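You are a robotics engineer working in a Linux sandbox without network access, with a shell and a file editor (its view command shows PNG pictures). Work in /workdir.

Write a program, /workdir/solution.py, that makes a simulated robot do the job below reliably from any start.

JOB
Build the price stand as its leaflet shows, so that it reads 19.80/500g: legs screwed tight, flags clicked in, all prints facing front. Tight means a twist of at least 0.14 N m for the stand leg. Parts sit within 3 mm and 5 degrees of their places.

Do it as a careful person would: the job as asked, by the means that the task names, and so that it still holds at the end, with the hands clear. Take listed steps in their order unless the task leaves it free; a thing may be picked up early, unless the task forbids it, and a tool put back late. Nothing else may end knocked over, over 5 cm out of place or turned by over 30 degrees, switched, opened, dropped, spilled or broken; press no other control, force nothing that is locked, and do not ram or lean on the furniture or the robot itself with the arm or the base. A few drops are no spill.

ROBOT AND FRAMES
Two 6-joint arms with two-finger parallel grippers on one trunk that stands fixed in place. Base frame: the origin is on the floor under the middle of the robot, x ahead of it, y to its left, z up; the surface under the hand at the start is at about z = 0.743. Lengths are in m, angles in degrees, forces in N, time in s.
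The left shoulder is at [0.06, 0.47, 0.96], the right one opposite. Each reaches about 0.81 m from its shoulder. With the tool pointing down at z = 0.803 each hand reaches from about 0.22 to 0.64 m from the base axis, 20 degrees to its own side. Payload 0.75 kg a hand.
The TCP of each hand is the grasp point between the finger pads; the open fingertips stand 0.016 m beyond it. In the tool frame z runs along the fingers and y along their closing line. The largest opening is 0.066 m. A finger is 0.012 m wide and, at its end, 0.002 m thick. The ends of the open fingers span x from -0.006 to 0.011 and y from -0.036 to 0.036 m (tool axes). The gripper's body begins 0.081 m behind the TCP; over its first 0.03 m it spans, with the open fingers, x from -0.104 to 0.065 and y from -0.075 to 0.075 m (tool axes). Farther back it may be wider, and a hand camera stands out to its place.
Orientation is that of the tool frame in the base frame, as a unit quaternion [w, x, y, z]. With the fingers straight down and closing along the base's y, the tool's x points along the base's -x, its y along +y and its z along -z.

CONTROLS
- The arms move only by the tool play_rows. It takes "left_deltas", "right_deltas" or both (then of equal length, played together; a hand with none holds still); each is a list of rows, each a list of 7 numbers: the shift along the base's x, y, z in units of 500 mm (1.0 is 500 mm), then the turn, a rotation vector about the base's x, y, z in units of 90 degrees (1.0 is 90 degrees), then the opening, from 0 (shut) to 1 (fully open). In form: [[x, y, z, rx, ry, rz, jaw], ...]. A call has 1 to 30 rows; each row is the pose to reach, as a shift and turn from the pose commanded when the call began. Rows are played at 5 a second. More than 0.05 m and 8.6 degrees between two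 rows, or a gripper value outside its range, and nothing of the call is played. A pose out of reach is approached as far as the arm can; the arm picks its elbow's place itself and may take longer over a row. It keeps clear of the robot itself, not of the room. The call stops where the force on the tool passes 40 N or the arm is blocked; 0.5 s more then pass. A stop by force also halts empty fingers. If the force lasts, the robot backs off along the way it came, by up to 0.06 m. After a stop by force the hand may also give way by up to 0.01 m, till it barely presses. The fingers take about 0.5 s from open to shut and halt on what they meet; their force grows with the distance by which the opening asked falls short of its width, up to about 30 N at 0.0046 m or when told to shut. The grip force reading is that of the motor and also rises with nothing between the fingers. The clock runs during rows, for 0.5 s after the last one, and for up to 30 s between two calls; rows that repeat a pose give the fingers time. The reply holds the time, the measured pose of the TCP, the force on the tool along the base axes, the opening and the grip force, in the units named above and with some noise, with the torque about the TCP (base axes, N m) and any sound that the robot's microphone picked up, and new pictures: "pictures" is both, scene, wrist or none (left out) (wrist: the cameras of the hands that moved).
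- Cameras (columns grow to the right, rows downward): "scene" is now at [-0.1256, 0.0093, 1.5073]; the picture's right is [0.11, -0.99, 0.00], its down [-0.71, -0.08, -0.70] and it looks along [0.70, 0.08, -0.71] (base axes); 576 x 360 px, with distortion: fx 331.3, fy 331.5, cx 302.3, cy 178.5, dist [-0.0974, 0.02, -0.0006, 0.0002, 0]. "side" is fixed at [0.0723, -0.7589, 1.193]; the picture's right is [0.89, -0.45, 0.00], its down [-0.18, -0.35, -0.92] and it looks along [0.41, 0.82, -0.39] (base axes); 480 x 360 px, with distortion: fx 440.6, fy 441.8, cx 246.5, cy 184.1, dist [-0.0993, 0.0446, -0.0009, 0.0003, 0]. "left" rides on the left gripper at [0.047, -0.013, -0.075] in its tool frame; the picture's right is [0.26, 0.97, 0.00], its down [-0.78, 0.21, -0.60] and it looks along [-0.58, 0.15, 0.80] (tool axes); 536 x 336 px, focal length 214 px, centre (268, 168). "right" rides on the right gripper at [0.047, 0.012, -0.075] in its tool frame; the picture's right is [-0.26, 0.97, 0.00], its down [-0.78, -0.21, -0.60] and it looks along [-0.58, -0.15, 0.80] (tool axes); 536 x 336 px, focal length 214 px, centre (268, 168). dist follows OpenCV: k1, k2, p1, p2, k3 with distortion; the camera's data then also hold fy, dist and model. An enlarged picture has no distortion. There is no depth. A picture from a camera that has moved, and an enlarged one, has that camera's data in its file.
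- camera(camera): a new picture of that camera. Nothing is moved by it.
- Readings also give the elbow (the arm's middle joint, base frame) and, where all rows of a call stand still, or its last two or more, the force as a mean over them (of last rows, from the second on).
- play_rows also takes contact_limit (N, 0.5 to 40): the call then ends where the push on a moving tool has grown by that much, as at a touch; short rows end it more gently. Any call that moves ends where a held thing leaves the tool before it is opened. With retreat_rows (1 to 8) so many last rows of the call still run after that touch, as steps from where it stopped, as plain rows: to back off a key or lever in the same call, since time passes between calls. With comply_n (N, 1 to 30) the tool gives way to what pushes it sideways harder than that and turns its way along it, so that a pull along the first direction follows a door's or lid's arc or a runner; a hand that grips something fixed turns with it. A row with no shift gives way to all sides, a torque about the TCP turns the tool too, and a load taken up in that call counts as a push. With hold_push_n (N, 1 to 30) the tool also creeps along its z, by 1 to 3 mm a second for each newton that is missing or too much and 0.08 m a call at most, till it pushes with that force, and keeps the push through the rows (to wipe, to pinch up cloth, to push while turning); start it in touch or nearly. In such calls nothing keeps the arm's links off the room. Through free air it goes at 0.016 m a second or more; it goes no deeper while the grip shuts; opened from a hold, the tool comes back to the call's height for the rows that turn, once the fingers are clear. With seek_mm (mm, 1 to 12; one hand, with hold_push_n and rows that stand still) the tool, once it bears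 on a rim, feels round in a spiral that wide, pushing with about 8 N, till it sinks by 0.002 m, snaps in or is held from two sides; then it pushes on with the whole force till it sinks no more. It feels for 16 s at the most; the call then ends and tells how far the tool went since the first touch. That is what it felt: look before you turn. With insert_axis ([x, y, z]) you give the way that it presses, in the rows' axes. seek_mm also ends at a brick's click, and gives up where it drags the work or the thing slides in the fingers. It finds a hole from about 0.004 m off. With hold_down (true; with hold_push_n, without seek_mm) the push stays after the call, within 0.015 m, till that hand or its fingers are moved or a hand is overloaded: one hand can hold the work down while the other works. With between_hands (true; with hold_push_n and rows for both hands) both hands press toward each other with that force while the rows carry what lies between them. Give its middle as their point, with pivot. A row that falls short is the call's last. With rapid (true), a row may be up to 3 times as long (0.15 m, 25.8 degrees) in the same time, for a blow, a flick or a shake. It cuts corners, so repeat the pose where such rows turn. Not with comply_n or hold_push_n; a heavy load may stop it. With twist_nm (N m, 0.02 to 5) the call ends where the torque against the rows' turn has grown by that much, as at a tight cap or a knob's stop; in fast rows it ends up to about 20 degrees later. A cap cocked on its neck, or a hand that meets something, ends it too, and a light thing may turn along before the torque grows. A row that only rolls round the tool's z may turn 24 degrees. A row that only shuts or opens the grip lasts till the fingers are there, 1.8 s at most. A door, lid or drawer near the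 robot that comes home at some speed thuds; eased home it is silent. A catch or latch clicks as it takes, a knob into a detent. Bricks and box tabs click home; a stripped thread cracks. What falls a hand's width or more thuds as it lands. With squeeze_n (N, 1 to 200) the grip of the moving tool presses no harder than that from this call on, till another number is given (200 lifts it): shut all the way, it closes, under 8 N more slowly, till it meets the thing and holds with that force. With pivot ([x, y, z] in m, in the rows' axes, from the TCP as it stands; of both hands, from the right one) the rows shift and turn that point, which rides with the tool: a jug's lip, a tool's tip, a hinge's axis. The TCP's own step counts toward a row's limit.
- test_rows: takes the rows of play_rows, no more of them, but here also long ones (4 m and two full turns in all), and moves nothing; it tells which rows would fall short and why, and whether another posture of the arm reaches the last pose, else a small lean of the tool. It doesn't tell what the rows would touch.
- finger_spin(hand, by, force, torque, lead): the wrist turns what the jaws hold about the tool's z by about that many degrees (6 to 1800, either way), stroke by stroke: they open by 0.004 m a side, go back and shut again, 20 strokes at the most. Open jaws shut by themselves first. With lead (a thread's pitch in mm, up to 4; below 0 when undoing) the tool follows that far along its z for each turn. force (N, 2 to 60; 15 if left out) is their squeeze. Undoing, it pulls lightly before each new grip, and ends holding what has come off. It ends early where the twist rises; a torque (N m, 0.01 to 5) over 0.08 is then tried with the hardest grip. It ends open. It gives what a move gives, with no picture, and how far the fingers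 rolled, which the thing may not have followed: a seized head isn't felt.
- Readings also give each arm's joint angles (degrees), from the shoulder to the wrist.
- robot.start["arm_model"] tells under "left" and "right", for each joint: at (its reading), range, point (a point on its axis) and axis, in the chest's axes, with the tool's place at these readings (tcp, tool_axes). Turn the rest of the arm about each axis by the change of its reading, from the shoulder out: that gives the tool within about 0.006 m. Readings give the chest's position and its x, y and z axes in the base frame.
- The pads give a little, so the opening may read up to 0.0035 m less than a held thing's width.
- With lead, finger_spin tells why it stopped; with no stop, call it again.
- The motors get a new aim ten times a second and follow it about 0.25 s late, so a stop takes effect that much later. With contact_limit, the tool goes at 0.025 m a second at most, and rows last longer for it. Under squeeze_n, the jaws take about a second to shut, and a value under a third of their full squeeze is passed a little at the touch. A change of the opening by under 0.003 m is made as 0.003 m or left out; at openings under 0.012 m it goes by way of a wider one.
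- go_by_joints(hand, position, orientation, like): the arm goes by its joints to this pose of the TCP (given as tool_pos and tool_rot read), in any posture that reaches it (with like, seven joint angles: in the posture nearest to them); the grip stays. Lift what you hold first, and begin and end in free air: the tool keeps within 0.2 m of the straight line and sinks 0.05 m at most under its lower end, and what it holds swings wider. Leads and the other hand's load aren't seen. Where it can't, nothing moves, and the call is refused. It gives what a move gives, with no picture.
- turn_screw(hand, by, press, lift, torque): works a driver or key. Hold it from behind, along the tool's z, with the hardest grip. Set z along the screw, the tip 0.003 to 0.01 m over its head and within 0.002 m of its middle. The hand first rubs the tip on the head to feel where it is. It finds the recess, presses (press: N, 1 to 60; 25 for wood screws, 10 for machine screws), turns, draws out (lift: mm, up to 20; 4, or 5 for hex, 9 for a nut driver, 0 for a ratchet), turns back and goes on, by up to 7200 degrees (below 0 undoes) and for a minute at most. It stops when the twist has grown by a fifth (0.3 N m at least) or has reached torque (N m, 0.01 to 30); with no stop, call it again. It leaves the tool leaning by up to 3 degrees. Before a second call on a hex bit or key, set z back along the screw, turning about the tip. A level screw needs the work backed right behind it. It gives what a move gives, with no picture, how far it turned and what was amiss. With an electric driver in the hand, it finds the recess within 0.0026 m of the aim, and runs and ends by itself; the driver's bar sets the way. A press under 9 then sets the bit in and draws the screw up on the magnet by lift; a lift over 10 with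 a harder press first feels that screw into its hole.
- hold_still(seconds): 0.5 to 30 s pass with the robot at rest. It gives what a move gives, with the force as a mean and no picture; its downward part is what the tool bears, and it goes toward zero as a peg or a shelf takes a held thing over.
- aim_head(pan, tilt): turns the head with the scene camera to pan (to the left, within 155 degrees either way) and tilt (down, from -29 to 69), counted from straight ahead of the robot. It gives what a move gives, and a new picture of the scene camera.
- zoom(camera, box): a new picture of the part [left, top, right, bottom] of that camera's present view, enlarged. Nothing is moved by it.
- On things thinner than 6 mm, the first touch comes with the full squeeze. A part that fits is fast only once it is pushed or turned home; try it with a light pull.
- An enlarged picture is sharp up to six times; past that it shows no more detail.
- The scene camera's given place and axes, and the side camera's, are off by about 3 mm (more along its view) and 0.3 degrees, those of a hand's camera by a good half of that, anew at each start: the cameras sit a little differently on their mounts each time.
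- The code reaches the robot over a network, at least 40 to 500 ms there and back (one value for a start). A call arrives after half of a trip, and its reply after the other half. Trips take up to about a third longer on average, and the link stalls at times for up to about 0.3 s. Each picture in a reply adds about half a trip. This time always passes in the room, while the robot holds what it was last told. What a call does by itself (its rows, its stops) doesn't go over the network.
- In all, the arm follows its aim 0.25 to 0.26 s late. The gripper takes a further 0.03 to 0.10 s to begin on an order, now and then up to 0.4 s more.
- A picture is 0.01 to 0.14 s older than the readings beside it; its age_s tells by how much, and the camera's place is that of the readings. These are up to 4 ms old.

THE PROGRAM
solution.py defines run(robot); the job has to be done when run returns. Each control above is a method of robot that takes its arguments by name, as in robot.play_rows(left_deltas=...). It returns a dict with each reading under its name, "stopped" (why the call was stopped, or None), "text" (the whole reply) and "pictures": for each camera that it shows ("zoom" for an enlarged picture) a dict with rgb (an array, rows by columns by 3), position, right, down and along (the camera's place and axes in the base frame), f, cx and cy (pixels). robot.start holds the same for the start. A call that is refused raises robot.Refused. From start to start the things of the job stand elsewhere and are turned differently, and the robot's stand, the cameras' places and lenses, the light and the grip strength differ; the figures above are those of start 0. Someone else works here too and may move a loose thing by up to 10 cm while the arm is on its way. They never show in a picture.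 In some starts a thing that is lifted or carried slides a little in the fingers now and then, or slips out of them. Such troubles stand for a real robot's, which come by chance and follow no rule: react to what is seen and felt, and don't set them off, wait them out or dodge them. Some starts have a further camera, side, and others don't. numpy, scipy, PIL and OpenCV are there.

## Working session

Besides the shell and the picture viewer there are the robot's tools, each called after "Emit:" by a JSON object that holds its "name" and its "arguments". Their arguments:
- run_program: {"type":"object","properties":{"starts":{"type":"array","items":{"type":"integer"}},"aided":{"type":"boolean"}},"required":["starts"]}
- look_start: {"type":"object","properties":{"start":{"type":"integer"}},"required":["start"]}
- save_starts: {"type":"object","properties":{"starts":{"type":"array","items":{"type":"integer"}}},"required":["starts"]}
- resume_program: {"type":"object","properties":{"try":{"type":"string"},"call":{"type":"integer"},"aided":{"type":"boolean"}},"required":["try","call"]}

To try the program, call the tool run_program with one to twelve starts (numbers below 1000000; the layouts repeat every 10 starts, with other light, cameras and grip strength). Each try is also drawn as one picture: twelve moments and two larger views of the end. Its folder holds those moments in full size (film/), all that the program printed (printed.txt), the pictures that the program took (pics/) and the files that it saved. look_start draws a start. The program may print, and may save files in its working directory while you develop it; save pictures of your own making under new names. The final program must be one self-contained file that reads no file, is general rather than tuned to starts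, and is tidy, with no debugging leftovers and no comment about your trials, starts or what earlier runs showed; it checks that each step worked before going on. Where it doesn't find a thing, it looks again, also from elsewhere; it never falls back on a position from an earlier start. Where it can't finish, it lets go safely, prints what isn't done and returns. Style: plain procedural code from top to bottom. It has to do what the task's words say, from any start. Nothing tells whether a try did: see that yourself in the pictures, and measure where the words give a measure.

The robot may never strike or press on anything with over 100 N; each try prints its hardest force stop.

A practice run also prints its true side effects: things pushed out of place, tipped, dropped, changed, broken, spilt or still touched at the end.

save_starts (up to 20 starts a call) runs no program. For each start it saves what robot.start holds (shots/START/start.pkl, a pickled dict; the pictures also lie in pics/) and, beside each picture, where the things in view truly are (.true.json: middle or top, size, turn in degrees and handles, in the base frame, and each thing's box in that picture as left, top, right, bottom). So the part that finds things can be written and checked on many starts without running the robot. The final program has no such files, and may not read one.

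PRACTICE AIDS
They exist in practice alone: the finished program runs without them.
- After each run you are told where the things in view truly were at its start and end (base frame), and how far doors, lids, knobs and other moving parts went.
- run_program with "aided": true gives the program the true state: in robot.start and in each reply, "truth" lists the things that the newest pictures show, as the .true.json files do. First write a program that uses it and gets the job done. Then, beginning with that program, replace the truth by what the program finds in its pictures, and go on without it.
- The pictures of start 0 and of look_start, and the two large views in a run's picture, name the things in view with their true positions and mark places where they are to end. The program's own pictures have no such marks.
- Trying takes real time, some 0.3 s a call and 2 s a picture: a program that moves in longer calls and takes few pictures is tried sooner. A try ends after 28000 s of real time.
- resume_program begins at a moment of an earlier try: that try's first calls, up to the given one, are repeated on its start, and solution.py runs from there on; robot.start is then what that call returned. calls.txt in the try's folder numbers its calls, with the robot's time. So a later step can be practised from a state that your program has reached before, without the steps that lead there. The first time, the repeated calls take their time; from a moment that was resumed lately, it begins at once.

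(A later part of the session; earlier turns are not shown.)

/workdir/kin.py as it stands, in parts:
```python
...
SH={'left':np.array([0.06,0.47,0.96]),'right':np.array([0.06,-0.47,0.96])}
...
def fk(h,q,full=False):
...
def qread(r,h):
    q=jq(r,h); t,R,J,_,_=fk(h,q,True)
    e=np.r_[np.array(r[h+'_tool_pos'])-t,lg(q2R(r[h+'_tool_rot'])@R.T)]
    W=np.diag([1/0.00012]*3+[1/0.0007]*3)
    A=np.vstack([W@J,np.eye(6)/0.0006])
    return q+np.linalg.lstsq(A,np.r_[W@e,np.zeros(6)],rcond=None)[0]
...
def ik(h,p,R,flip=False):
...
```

Emit:
{"name": "run_program", "arguments": {"starts": [0,7]}}

```text
start 0: the program ran to its end; ended at 302 s after 148 calls; force stops 0; side effects: none; picture: runs/007_start0/film.png
truly, at the start (base frame, m): tile rail middle [0.535, -0.01, 0.768], turned -90.0 degrees; yuan tile middle [0.656, -0.183, 0.748], turned -71.0 degrees; number one tile middle [0.309, -0.016, 0.779], turned 177.0 degrees; number nine tile middle [0.382, -0.298, 0.771], turned -136.0 degrees; point tile middle [0.571, -0.235, 0.78], turned -90.0 degrees; number eight tile middle [0.599, 0.136, 0.779], turned -174.0 degrees; number zero tile middle [0.625, -0.064, 0.771], turned -108.0 degrees; weight tile middle [0.455, 0.215, 0.78], turned -90.0 degrees; red name card middle [0.595, -0.01, 0.814], turned -90.0 degrees; stand leg middle [0.354, 0.127, 0.762], turned -173.0 degrees; stand leg middle [0.355, -0.165, 0.782], turned -90.0 degrees; orange star flag middle [0.33, 0.05, 0.832], turned -90.0 degrees; green round flag middle [0.33, -0.07, 0.831], turned -90.0 degrees; number five tile middle [0.339, -0.235, 0.78], turned -90.0 degrees; number three tile middle [0.397, 0.215, 0.78], turned -90.0 degrees; stand foot middle [0.43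, -0.01, 0.763], turned -90.0 degrees
truly, at the end (base frame, m): tile rail middle [0.535, -0.01, 0.768], turned -90.0 degrees; yuan tile middle [0.656, -0.183, 0.748], turned -71.0 degrees; number one tile middle [0.309, -0.016, 0.779], turned 177.0 degrees; number nine tile middle [0.382, -0.298, 0.771], turned -136.0 degrees; point tile middle [0.571, -0.235, 0.78], turned -90.0 degrees; number eight tile middle [0.599, 0.136, 0.779], turned -174.0 degrees; number zero tile middle [0.625, -0.064, 0.771], turned -108.0 degrees; weight tile middle [0.455, 0.215, 0.78], turned -90.0 degrees; red name card middle [0.595, -0.01, 0.814], turned -90.0 degrees; stand leg middle [0.354, 0.127, 0.762], turned -173.0 degrees; stand leg middle [0.355, -0.165, 0.782], turned -90.0 degrees; orange star flag middle [0.33, 0.05, 0.832], turned -90.0 degrees; green round flag middle [0.33, -0.07, 0.831], turned -90.0 degrees; clear divider middle [0.39, -0.436, 0.79], turned 0.0 degrees; clear divider middle [0.39, -0.398, 0.79], turned 0.0 degrees; clear divider middle [0.39, -0.474, 0.79], turned 0.0 degrees

start 7: the program ran to its end; ended at 272 s after 148 calls; force stops 0; side effects: none; picture: runs/007_start7/film.png
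truly, at the start (base frame, m): tile rail middle [0.561, -0.051, 0.769], turned -91.0 degrees; yuan tile middle [0.475, -0.328, 0.771], turned 34.0 degrees; number one tile middle [0.612, 0.135, 0.78], turned 32.0 degrees; number nine tile middle [0.348, -0.069, 0.779], turned 88.0 degrees; point tile middle [0.621, -0.265, 0.781], turned -90.0 degrees; number eight tile middle [0.5, 0.132, 0.779], turned -10.0 degrees; number zero tile middle [0.588, -0.337, 0.771], turned 17.0 degrees; weight tile middle [0.505, 0.185, 0.78], turned -90.0 degrees; red name card middle [0.645, -0.04, 0.815], turned -90.0 degrees; stand leg middle [0.393, 0.122, 0.762], turned 94.0 degrees; stand leg middle [0.405, -0.195, 0.783], turned -90.0 degrees; orange star flag middle [0.38, 0.02, 0.833], turned -90.0 degrees; green round flag middle [0.38, -0.1, 0.831], turned -90.0 degrees; number three tile middle [0.447, 0.185, 0.78], turned -90.0 degrees; number five tile middle [0.389, -0.265, 0.78], turned -90.0 degrees; clear divider middle [0.44, -0.41, 0.79], turned 0.0 degrees
truly, at the end (base frame, m): tile rail middle [0.561, -0.051, 0.769], turned -91.0 degrees; yuan tile middle [0.475, -0.328, 0.771], turned 34.0 degrees; number one tile middle [0.612, 0.135, 0.78], turned 32.0 degrees; number nine tile middle [0.348, -0.069, 0.779], turned 88.0 degrees; point tile middle [0.621, -0.265, 0.781], turned -90.0 degrees; number eight tile middle [0.5, 0.132, 0.779], turned -10.0 degrees; number zero tile middle [0.588, -0.337, 0.771], turned 17.0 degrees; weight tile middle [0.505, 0.185, 0.78], turned -90.0 degrees; red name card middle [0.645, -0.04, 0.815], turned -90.0 degrees; stand leg middle [0.393, 0.122, 0.762], turned 94.0 degrees; stand leg middle [0.405, -0.195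, 0.783], turned -90.0 degrees; orange star flag middle [0.38, 0.02, 0.833], turned -90.0 degrees; green round flag middle [0.38, -0.1, 0.831], turned -93.0 degrees; clear divider middle [0.44, -0.41, 0.79], turned 0.0 degrees; clear divider middle [0.44, -0.448, 0.79], turned 0.0 degrees; clear divider middle [0.44, -0.486, 0.79], turned 0.0 degrees
```

```bash
cd /workdir; export OMP_NUM_THREADS=1; cat > fric.py <<'E'
from kin import *
import pickle
np.set_printoptions(precision=3,suppress=True,linewidth=200)
def loads(h,q):
    t,R,J,e,w=fk(h,q,True); sh=SH[h]; ax=J[3:].T; f=np.array([0,0,-1.])
    pts=[sh,sh,e,w,w,w]; masses=[((sh+e)/2,0.8,1),((e+w)/2,0.75,2),(w+R[:,2]*0.085-R[:,0]*0.008,0.75,5)]
    return np.array([sum(m*9.8*ax[j]@np.cross(p-pts[j],f) for p,m,k in masses if k>=j) for j in range(6)])
for run in ('007_start0','007_start7'):
  L=pickle.load(open(f'runs/{run}/log.pkl','rb'))
  for h in ('right','left'):
   for tg in 'fg':
    E=[];T=[];S=[];W=[];Js=[]
    for i,(t,d) in enumerate(L):
        if t==tg+'_'+h:
            q=qread(d,h); qc=ik(h,*d['cmd'][h]); qp=ik(h,*L[i-(1 if tg=='f' else 2)][1]['cmd'][h])
            E.append((qc-q)/D);T.append(loads(h,q));S.append(np.sign(qc-qp)); W.append(d[h+'_wrist_force']+d[h+'_moment']); Js.append(fk(h,q,True)[2])
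    E,T,S=map(np.array,(E,T,S)); o=[]
    for j in range(6):
        A=np.c_[T[:,j],S[:,j],S[:,j]*np.abs(T[:,j])]; c=np.linalg.lstsq(A,E[:,j],rcond=1e-6)[0]; o.append('%s %.2f'%(c,np.std(E[:,j]-A@c)))
    print(run[4:],h[0],tg,' | '.join(o))
print(np.c_[T[:,1:5],E][:8])
E
python3 fric.py
```

```text
start0 r f [0.    0.136 0.   ] 0.06 | [-0.162  0.202  0.08 ] 0.13 | [-0.161  0.837 -0.161] 0.24 | [-0.539  0.139  0.017] 0.10 | [-0.053  0.167 -0.213] 0.17 | [-1.791  0.119  3.569] 0.14
start0 r g [0.    0.129 0.   ] 0.06 | [-0.161  0.19   0.079] 0.12 | [-0.162  1.027 -0.233] 0.23 | [-0.535  0.124  0.042] 0.11 | [-0.043  0.14  -0.097] 0.17 | [-2.016  0.107  4.256] 0.14
start0 l f [0.    0.172 0.   ] 0.07 | [-0.16   0.202  0.097] 0.09 | [-0.15   0.823 -0.138] 0.11 | [-0.909  0.136  0.197] 0.10 | [-0.025  0.235 -0.047] 0.11 | [-1.554  0.083  1.616] 0.15
start0 l g [0.    0.167 0.   ] 0.07 | [-0.159  0.213  0.092] 0.10 | [-0.149  0.769 -0.13 ] 0.12 | [-0.903  0.135  0.198] 0.10 | [-0.07   0.216 -0.047] 0.13 | [-1.655  0.079  1.359] 0.17
start7 r f [0.   0.12 0.  ] 0.07 | [-0.163  0.317  0.073] 0.13 | [-0.157 -0.166  0.179] 0.18 | [-0.594  0.176  0.116] 0.13 | [-0.195  0.213 -0.309] 0.14 | [-0.798  0.023  3.547] 0.15
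start7 r g [0.    0.115 0.   ] 0.08 | [-0.163  0.315  0.071] 0.13 | [-0.15  -0.227  0.187] 0.17 | [-0.618  0.171  0.113] 0.13 | [-0.124  0.188 -0.174] 0.14 | [-0.783  0.024  3.203] 0.14
start7 l f [0.    0.132 0.   ] 0.09 | [-0.163  0.009  0.123] 0.11 | [-0.143  0.38  -0.01 ] 0.22 | [-0.824  0.069  0.384] 0.12 | [0.047 0.188 0.075] 0.18 | [-2.36   0.104  0.909] 0.18
start7 l g [0.    0.126 0.   ] 0.10 | [-0.163 -0.007  0.122] 0.11 | [-0.143  0.31   0.003] 0.22 | [-0.821  0.061  0.401] 0.14 | [ 0.086  0.2   -0.023] 0.18 | [-2.606  0.11   0.33 ] 0.18
[[ 5.829  3.347 -0.024  0.052 -0.21  -0.353 -0.091 -0.111  0.237 -0.294]
 [ 5.917  3.309 -0.023  0.025  0.221 -1.778 -0.571  0.008 -0.258  0.296]
 [ 6.335  3.32   0.196  0.018 -0.291 -1.782 -0.018 -0.109  0.087  0.048]
 [ 6.22   3.326  0.198  0.021  0.077 -0.36  -0.753  0.032 -0.321 -0.139]
 [ 6.67   2.871 -0.481 -0.29   0.077 -0.434 -0.169  0.555  0.074 -0.137]
 [ 6.737  2.825 -0.478 -0.307 -0.151 -1.982 -0.629  0.065  0.038  0.097]
 [ 6.536  3.406  0.33  -0.121  0.18  -1.694 -0.749 -0.619  0.228  0.159]
 [ 6.475  3.459  0.335 -0.115 -0.113 -0.323 -0.334  0.071  0.224 -0.338]]
```

```bash
cd /workdir && ls && wc -l *.py
```

```text
__pycache__
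ba.py
ex.py
fing.py
fing2.py
fitgeo.py
fric.py
grip.py
kcal.py
kcal2.py
kin.py
mont.py
pics
rect.py
runs
shots
solution.py
start0
tmp
vis.py
   48 ba.py
   60 ex.py
   22 fing.py
   17 fing2.py
   96 fitgeo.py
   21 fric.py
   19 grip.py
   22 kcal.py
   38 kcal2.py
   52 kin.py
   12 mont.py
   25 rect.py
   27 solution.py
   72 vis.py
  531 total
```

```bash
cd /workdir && cat kin.py ex.py vis.py
```

```text
import numpy as np
from scipy.spatial.transform import Rotation as Rot
def q2R(q): return Rot.from_quat([q[1],q[2],q[3],q[0]]).as_matrix()
def R2q(R):
    q=Rot.from_matrix(R).as_quat(); return [float(q[3]),float(q[0]),float(q[1]),float(q[2])]
def rv(v): return Rot.from_rotvec(v).as_matrix()
def lg(R): return Rot.from_matrix(R).as_rotvec()
def Rx(a): c,s=np.cos(a),np.sin(a); return np.array([[1,0,0],[0,c,-s],[0,s,c]])
def Ry(a): c,s=np.cos(a),np.sin(a); return np.array([[c,0,s],[0,1,0],[-s,0,c]])
def Rz(a): c,s=np.cos(a),np.sin(a); return np.array([[c,-s,0],[s,c,0],[0,0,1]])
D=np.pi/180
SH={'left':np.array([0.06,0.47,0.96]),'right':np.array([0.06,-0.47,0.96])}
SG={'left':-1,'right':1}
LT=0.1997
def fk(h,q,full=False):
    s=SG[h]
    R1=Rz(s*q[0]); p=SH[h]
    R2=R1@Ry(q[1]); e=p+R2@[0.05955,0,0.3]
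    R3=R2@Ry(q[2]); w=e+R3@[0,0,0.3]
    R4=R3@Rz(s*q[3]); R5=R4@Ry(q[4]); R6=R5@Rz(s*q[5])
    t=w+R6[:,2]*LT
    if not full: return t,R6
    ax=[s*R1[:,2],R2[:,1],R3[:,1],s*R4[:,2],R5[:,1],s*R6[:,2]]
    pt=[p,p,e,w,w,w]
    J=np.array([np.r_[np.cross(a,t-o),a] for a,o in zip(ax,pt)]).T
    return t,R6,J,e,w
def jq(r,h): return np.radians(np.array(r[h+'_joint angles'])[[0,1,3,4,5,6]])
def ikn(h,p,R,q,n=20):
    q=np.array(q,float)
    for _ in range(n):
        t,Rc,J,_,_=fk(h,q,True)
        e=np.r_[p-t,lg(R@Rc.T)]
        q+=np.linalg.solve(J.T@J+1e-8*np.eye(6),J.T@e)
        if np.abs(e).max()<1e-7: break
    return q
def qread(r,h):
    q=jq(r,h); t,R,J,_,_=fk(h,q,True)
    e=np.r_[np.array(r[h+'_tool_pos'])-t,lg(q2R(r[h+'_tool_rot'])@R.T)]
    W=np.diag([1/0.00012]*3+[1/0.0007]*3)
    A=np.vstack([W@J,np.eye(6)/0.0006])
    return q+np.linalg.lstsq(A,np.r_[W@e,np.zeros(6)],rcond=None)[0]
LIM=np.radians([[-175,175],[-104,70],[2,178],[-175,175],[-105,126],[-175,175]])
def ik(h,p,R,flip=False):
    s=SG[h]; w=p-LT*R[:,2]-SH[h]; a=np.arctan2(w[1],w[0]); r=np.hypot(w[0],w[1]); d=np.hypot(r,w[2])
    L1=np.hypot(0.05955,0.3); off=np.arctan2(0.05955,0.3)
    c=(d*d-L1*L1-0.09)/(2*L1*0.3)
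    if abs(c)>1: return None
    b=np.arccos(c); q2=np.arctan2(r,w[2])-np.arctan2(0.3*np.sin(b),L1+0.3*np.cos(b))-off; q3=b+off
    M=(Rz(a)@Ry(q2+q3)).T@R; g=-1 if flip else 1
    q5=g*np.arccos(np.clip(M[2,2],-1,1)); q4=np.arctan2(g*M[1,2],g*M[0,2]); q6=np.arctan2(g*M[2,1],-g*M[2,0])
    q=np.array([s*a,q2,q3,s*q4,q5,s*q6])
    return q if np.all(q>LIM[:,0]) and np.all(q<LIM[:,1]) else None
import sys; sys.path.insert(0,'/workdir')
from kin import *
import pickle
DOWN=q2R([0,0,1,0])
class X:
    def __init__(s,robot):
        s.r=robot; s.last=robot.start; s.log=[]
        s.cmd={h:[np.array(s.last[h+'_tool_pos']),q2R(s.last[h+'_tool_rot'])] for h in SH}
        s.jaw={h:1.0 for h in SH}
    def keep(s,tag,r):
        s.last=r if 'clock' in r else s.last
        d={k:v for k,v in r.items() if k!='pictures'}
        d['pics']={c:{k:v for k,v in p.items()} for c,p in r.get('pictures',{}).items()}
        d['cmd']={h:(s.cmd[h][0].copy(),s.cmd[h][1].copy()) for h in SH}
        s.log.append((tag,d)); return r
    def move(s,h,p,R=None,jaw=None,step=0.03,hold=1,tag='move',**kw):
        p0,R0=s.cmd[h]; R=R0 if R is None else R; p=np.array(p,float)
        if jaw is not None: s.jaw[h]=jaw
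        w=lg(R@R0.T); n=int(max(1,np.ceil(np.linalg.norm(p-p0)/step),np.ceil(np.linalg.norm(w)/D/7)))
        if n>28:
            s.move(h,(p+p0)/2,rv(w/2)@R0,step=step,hold=0); return s.move(h,p,R,step=step,hold=hold,tag=tag,**kw)
        rows=[list((p-p0)*min(k,n)/n/0.5)+list(w*min(k,n)/n/(np.pi/2))+[s.jaw[h]] for k in range(1,n+1+hold)]
        kw.setdefault('pictures','none')
        r=s.r.play_rows(**{h+'_deltas':[[float(v) for v in x] for x in rows]},**kw)
        s.cmd[h]=[p,R]
        if r['stopped']: print('STOP',r['stopped'])
        return s.keep(tag,r)
    def zoom(s,c,box,tag='zoom'):
        return s.keep(tag,s.r.zoom(camera=c,box=[int(b) for b in box]))['pictures']['zoom']
    def cam(s,c,tag='cam'):
        return s.keep(tag,s.r.camera(camera=c))['pictures'][c]
    def save(s): pickle.dump(s.log,open('log.pkl','wb'))
def proj(c,P):
    d=np.atleast_2d(P)-c['position']; x=d@c['right']/(d@c['along']); y=d@c['down']/(d@c['along'])
    if 'dist' in c:
        k1,k2,p1,p2,k3=c['dist']; r2=x*x+y*y; g=1+k1*r2+k2*r2*r2+k3*r2**3
        x,y=x*g+2*p1*x*y+p2*(r2+2*x*x),y*g+p1*(r2+2*y*y)+2*p2*x*y
    return np.c_[c['f']*x+c['cx'],c.get('fy',c['f'])*y+c['cy']]
def box(c,P,z):
    u,v=proj(c,P)[0]; H,W=c['rgb'].shape[:2]; w,h=W/z/2,H/z/2
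    u=np.clip(u,w,W-w); v=np.clip(v,h,H-h)
    return [round(u-w),round(v-h),round(u+w),round(v+h)]
def movej(s,h,q1,hold=2,tag='move',**kw):
    q0=ik(h,*s.cmd[h]); n=1
    while True:
        Ps=[fk(h,q0+(q1-q0)*k/n) for k in range(n+1)]
        if all(np.linalg.norm(a[0]-b[0])<0.045 and np.linalg.norm(lg(a[1]@b[1].T))<8*D for a,b in zip(Ps,Ps[1:])): break
        n+=1
    Ps=Ps[1:]+[Ps[-1]]*hold
    kw.setdefault('pictures','none')
    while Ps:
        part,Ps=Ps[:18],Ps[18:]; p0,R0=s.cmd[h]
        rows=[[float(v) for v in list((p-p0)/0.5)+list(lg(R@R0.T)/(np.pi/2))+[s.jaw[h]]] for p,R in part]
        r=s.r.play_rows(**{h+'_deltas':rows},**kw); s.cmd[h]=list(part[-1])
        if r['stopped']: print('STOP',r['stopped'])
    return s.keep(tag,r)
X.movej=movej
def gbj(s,h,p,R):
    r=s.r.go_by_joints(hand=h,position=[float(v) for v in p],orientation=R2q(R)); s.cmd[h]=[np.array(p,float),R]; return s.keep('gbj',r)
X.gbj=gbj
import numpy as np, cv2
from scipy.spatial import ConvexHull
from scipy.spatial.transform import Rotation
D=np.pi/180; MM=0.001
EX,EY,EZ=np.eye(3)
def rv(v): return Rotation.from_rotvec(v).as_matrix()
def lg(R): return Rotation.from_matrix(R).as_rotvec()
def pose(p=(0,0,0),R=None):
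    T=np.eye(4); T[:3,3]=p
    if R is not None: T[:3,:3]=R
    return T
def inv(T): return pose(-T[:3,:3].T@T[:3,3],T[:3,:3].T)
def apply(T,P): return np.asarray(P)@T[:3,:3].T+T[:3,3]
def unit(v): return v/np.maximum(np.linalg.norm(v,axis=-1,keepdims=True),1e-12)
def nudge(T,d): return pose(T[:3,3]+d[:3],rv(d[3:])@T[:3,:3])
def apart(A,B): return np.r_[A[:3,3]-B[:3,3],lg(A[:3,:3]@B[:3,:3].T)]

def line(a,b,n1,n2,step=1.5):
    a,b=np.array(a,float),np.array(b,float); L=np.linalg.norm(b-a); n=max(1,int(round((L-1.5)/step)))
    u=(0.75+(np.arange(n)+0.5)/n*(L-1.5))/L
    return np.c_[(a+u[:,None]*(b-a))*MM,np.tile(np.r_[(b-a)/L,n1,n2],(n,1))]
def arc(c,r,a0,a1,up,side=1,step=1.5):
    n=max(2,int(r*(a1-a0)/step)); a=a0+(np.arange(n)+0.5)/n*(a1-a0)
    o=np.c_[np.cos(a),np.sin(a),0*a]; z=np.tile(up*EZ,(n,1))
    return np.c_[(np.array(c)+r*o)*MM,np.cross(EZ,o),z,o if side else z]
def rim(x0,x1,y0,y1,z,r=0,up=1,side=1):
    E=[line((x,y0+r,z),(x,y1-r,z),up*EZ,s*EX if side else EZ) for x,s in ((x0,-1),(x1,1))]
    E+=[line((x0+r,y,z),(x1-r,y,z),up*EZ,s*EY if side else EZ) for y,s in ((y0,-1),(y1,1))]
    if r>2:
        for k,c in enumerate(((x1-r,y1-r),(x0+r,y1-r),(x0+r,y0+r),(x1-r,y0+r))):
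            E.append(arc(c+(z,),r,k*np.pi/2,(k+1)*np.pi/2,up,side))
    return np.vstack(E)
def block(x0,x1,y0,y1,z0,z1,r=0):
    E=[rim(x0,x1,y0,y1,z1,r),rim(x0,x1,y0,y1,z0,r,-1)]
    if r==0:
        E+=[line((x,y,z0),(x,y,z1),s*EX,t*EY) for x,s in ((x0,-1),(x1,1)) for y,t in ((y0,-1),(y1,1))]
    return np.vstack(E)
def hull(P):
    P=np.array(P,float)*MM; Q=np.unique(ConvexHull(P).equations.round(6),axis=0); c=(P.min(0)+P.max(0))/2
    return dict(planes=Q,points=P,centre=c,radius=np.linalg.norm(P-c,axis=1).max())
def box(x0,x1,y0,y1,z0,z1): return hull([(x,y,z) for x in (x0,x1) for y in (y0,y1) for z in (z0,z1)])

def cam_pose(p): return pose(p['position'],Rotation.from_matrix(np.c_[p['right'],p['down'],p['along']]).as_matrix())
def project(pic,T,P):
    c=(P-T[:3,3])@T[:3,:3]; z=np.maximum(c[...,2],1e-3)
    return np.stack([pic['f']*c[...,0]/z+pic['cx']-0.5,pic['f']*c[...,1]/z+pic['cy']-0.5],-1),c[...,2]
def hidden(P,eye,solids,grow):
    """solids: list of (pose, hull)"""
    out=np.zeros(len(P),bool); d=eye-P; L=np.linalg.norm(d,axis=1); d=d/L[:,None]
    for (T,s),g in zip(solids,grow):
        c=apply(T,s['centre'])-P; t=np.clip((c*d).sum(1),0,L)
        k=np.flatnonzero((((c-t[:,None]*d)**2).sum(1)<(s['radius']+g)**2)&~out)
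        if not len(k): continue
        n=s['planes'][:,:3]@T[:3,:3].T; a=(P[k]-T[:3,3])@n.T+s['planes'][:,3]-g; b=d[k]@n.T
        b=np.where(np.abs(b)<1e-9,1e-9,b); t=-a/b
        lo=np.where(b<0,t,-9).max(1); hi=np.where(b>0,t,9).min(1)
        out[k]=np.maximum(lo,0.0005)<np.minimum(hi,L[k]-0.004)
    return out
def profiles(pic,uv,nrm,R,along=(-1.5,0,1.5)):
    if 'log' not in pic: pic['log']=cv2.GaussianBlur(np.sqrt(pic['rgb'].astype(np.float32)+4),(0,0),0.7)
    s=np.arange(-R-1,R+2); tan=np.c_[-nrm[:,1],nrm[:,0]]; acc=0
    for a in along:
        g=(uv[:,None]+a*tan[:,None]+s[None,:,None]*nrm[:,None]).astype(np.float32)
        acc=acc+cv2.remap(pic['log'],g[...,0],g[...,1],cv2.INTER_LINEAR,borderMode=cv2.BORDER_REPLICATE)
    acc/=len(along)
    return np.linalg.norm(acc[:,2:]-acc[:,:-2],axis=2)/2
def nearest_edge(G,sigma,floor=0.06):
    R=(G.shape[1]-1)//2; s=np.arange(-R+1,R); a,b,c=G[:,:-2],G[:,1:-1],G[:,2:]
    peak=(b>=a)&(b>c)&(b>floor)
    score=np.where(peak,np.sqrt(np.minimum(b,1.0))*np.exp(-0.5*(s/np.reshape(sigma,(-1,1)))**2),0)
    k=score.argmax(1); i=np.arange(len(G)); a,b,c=a[i,k],b[i,k],c[i,k]
    return s[k]+0.5*(a-c)/np.minimum(a-2*b+c,-1e-6),np.where(score[i,k]>0,b,0)
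```

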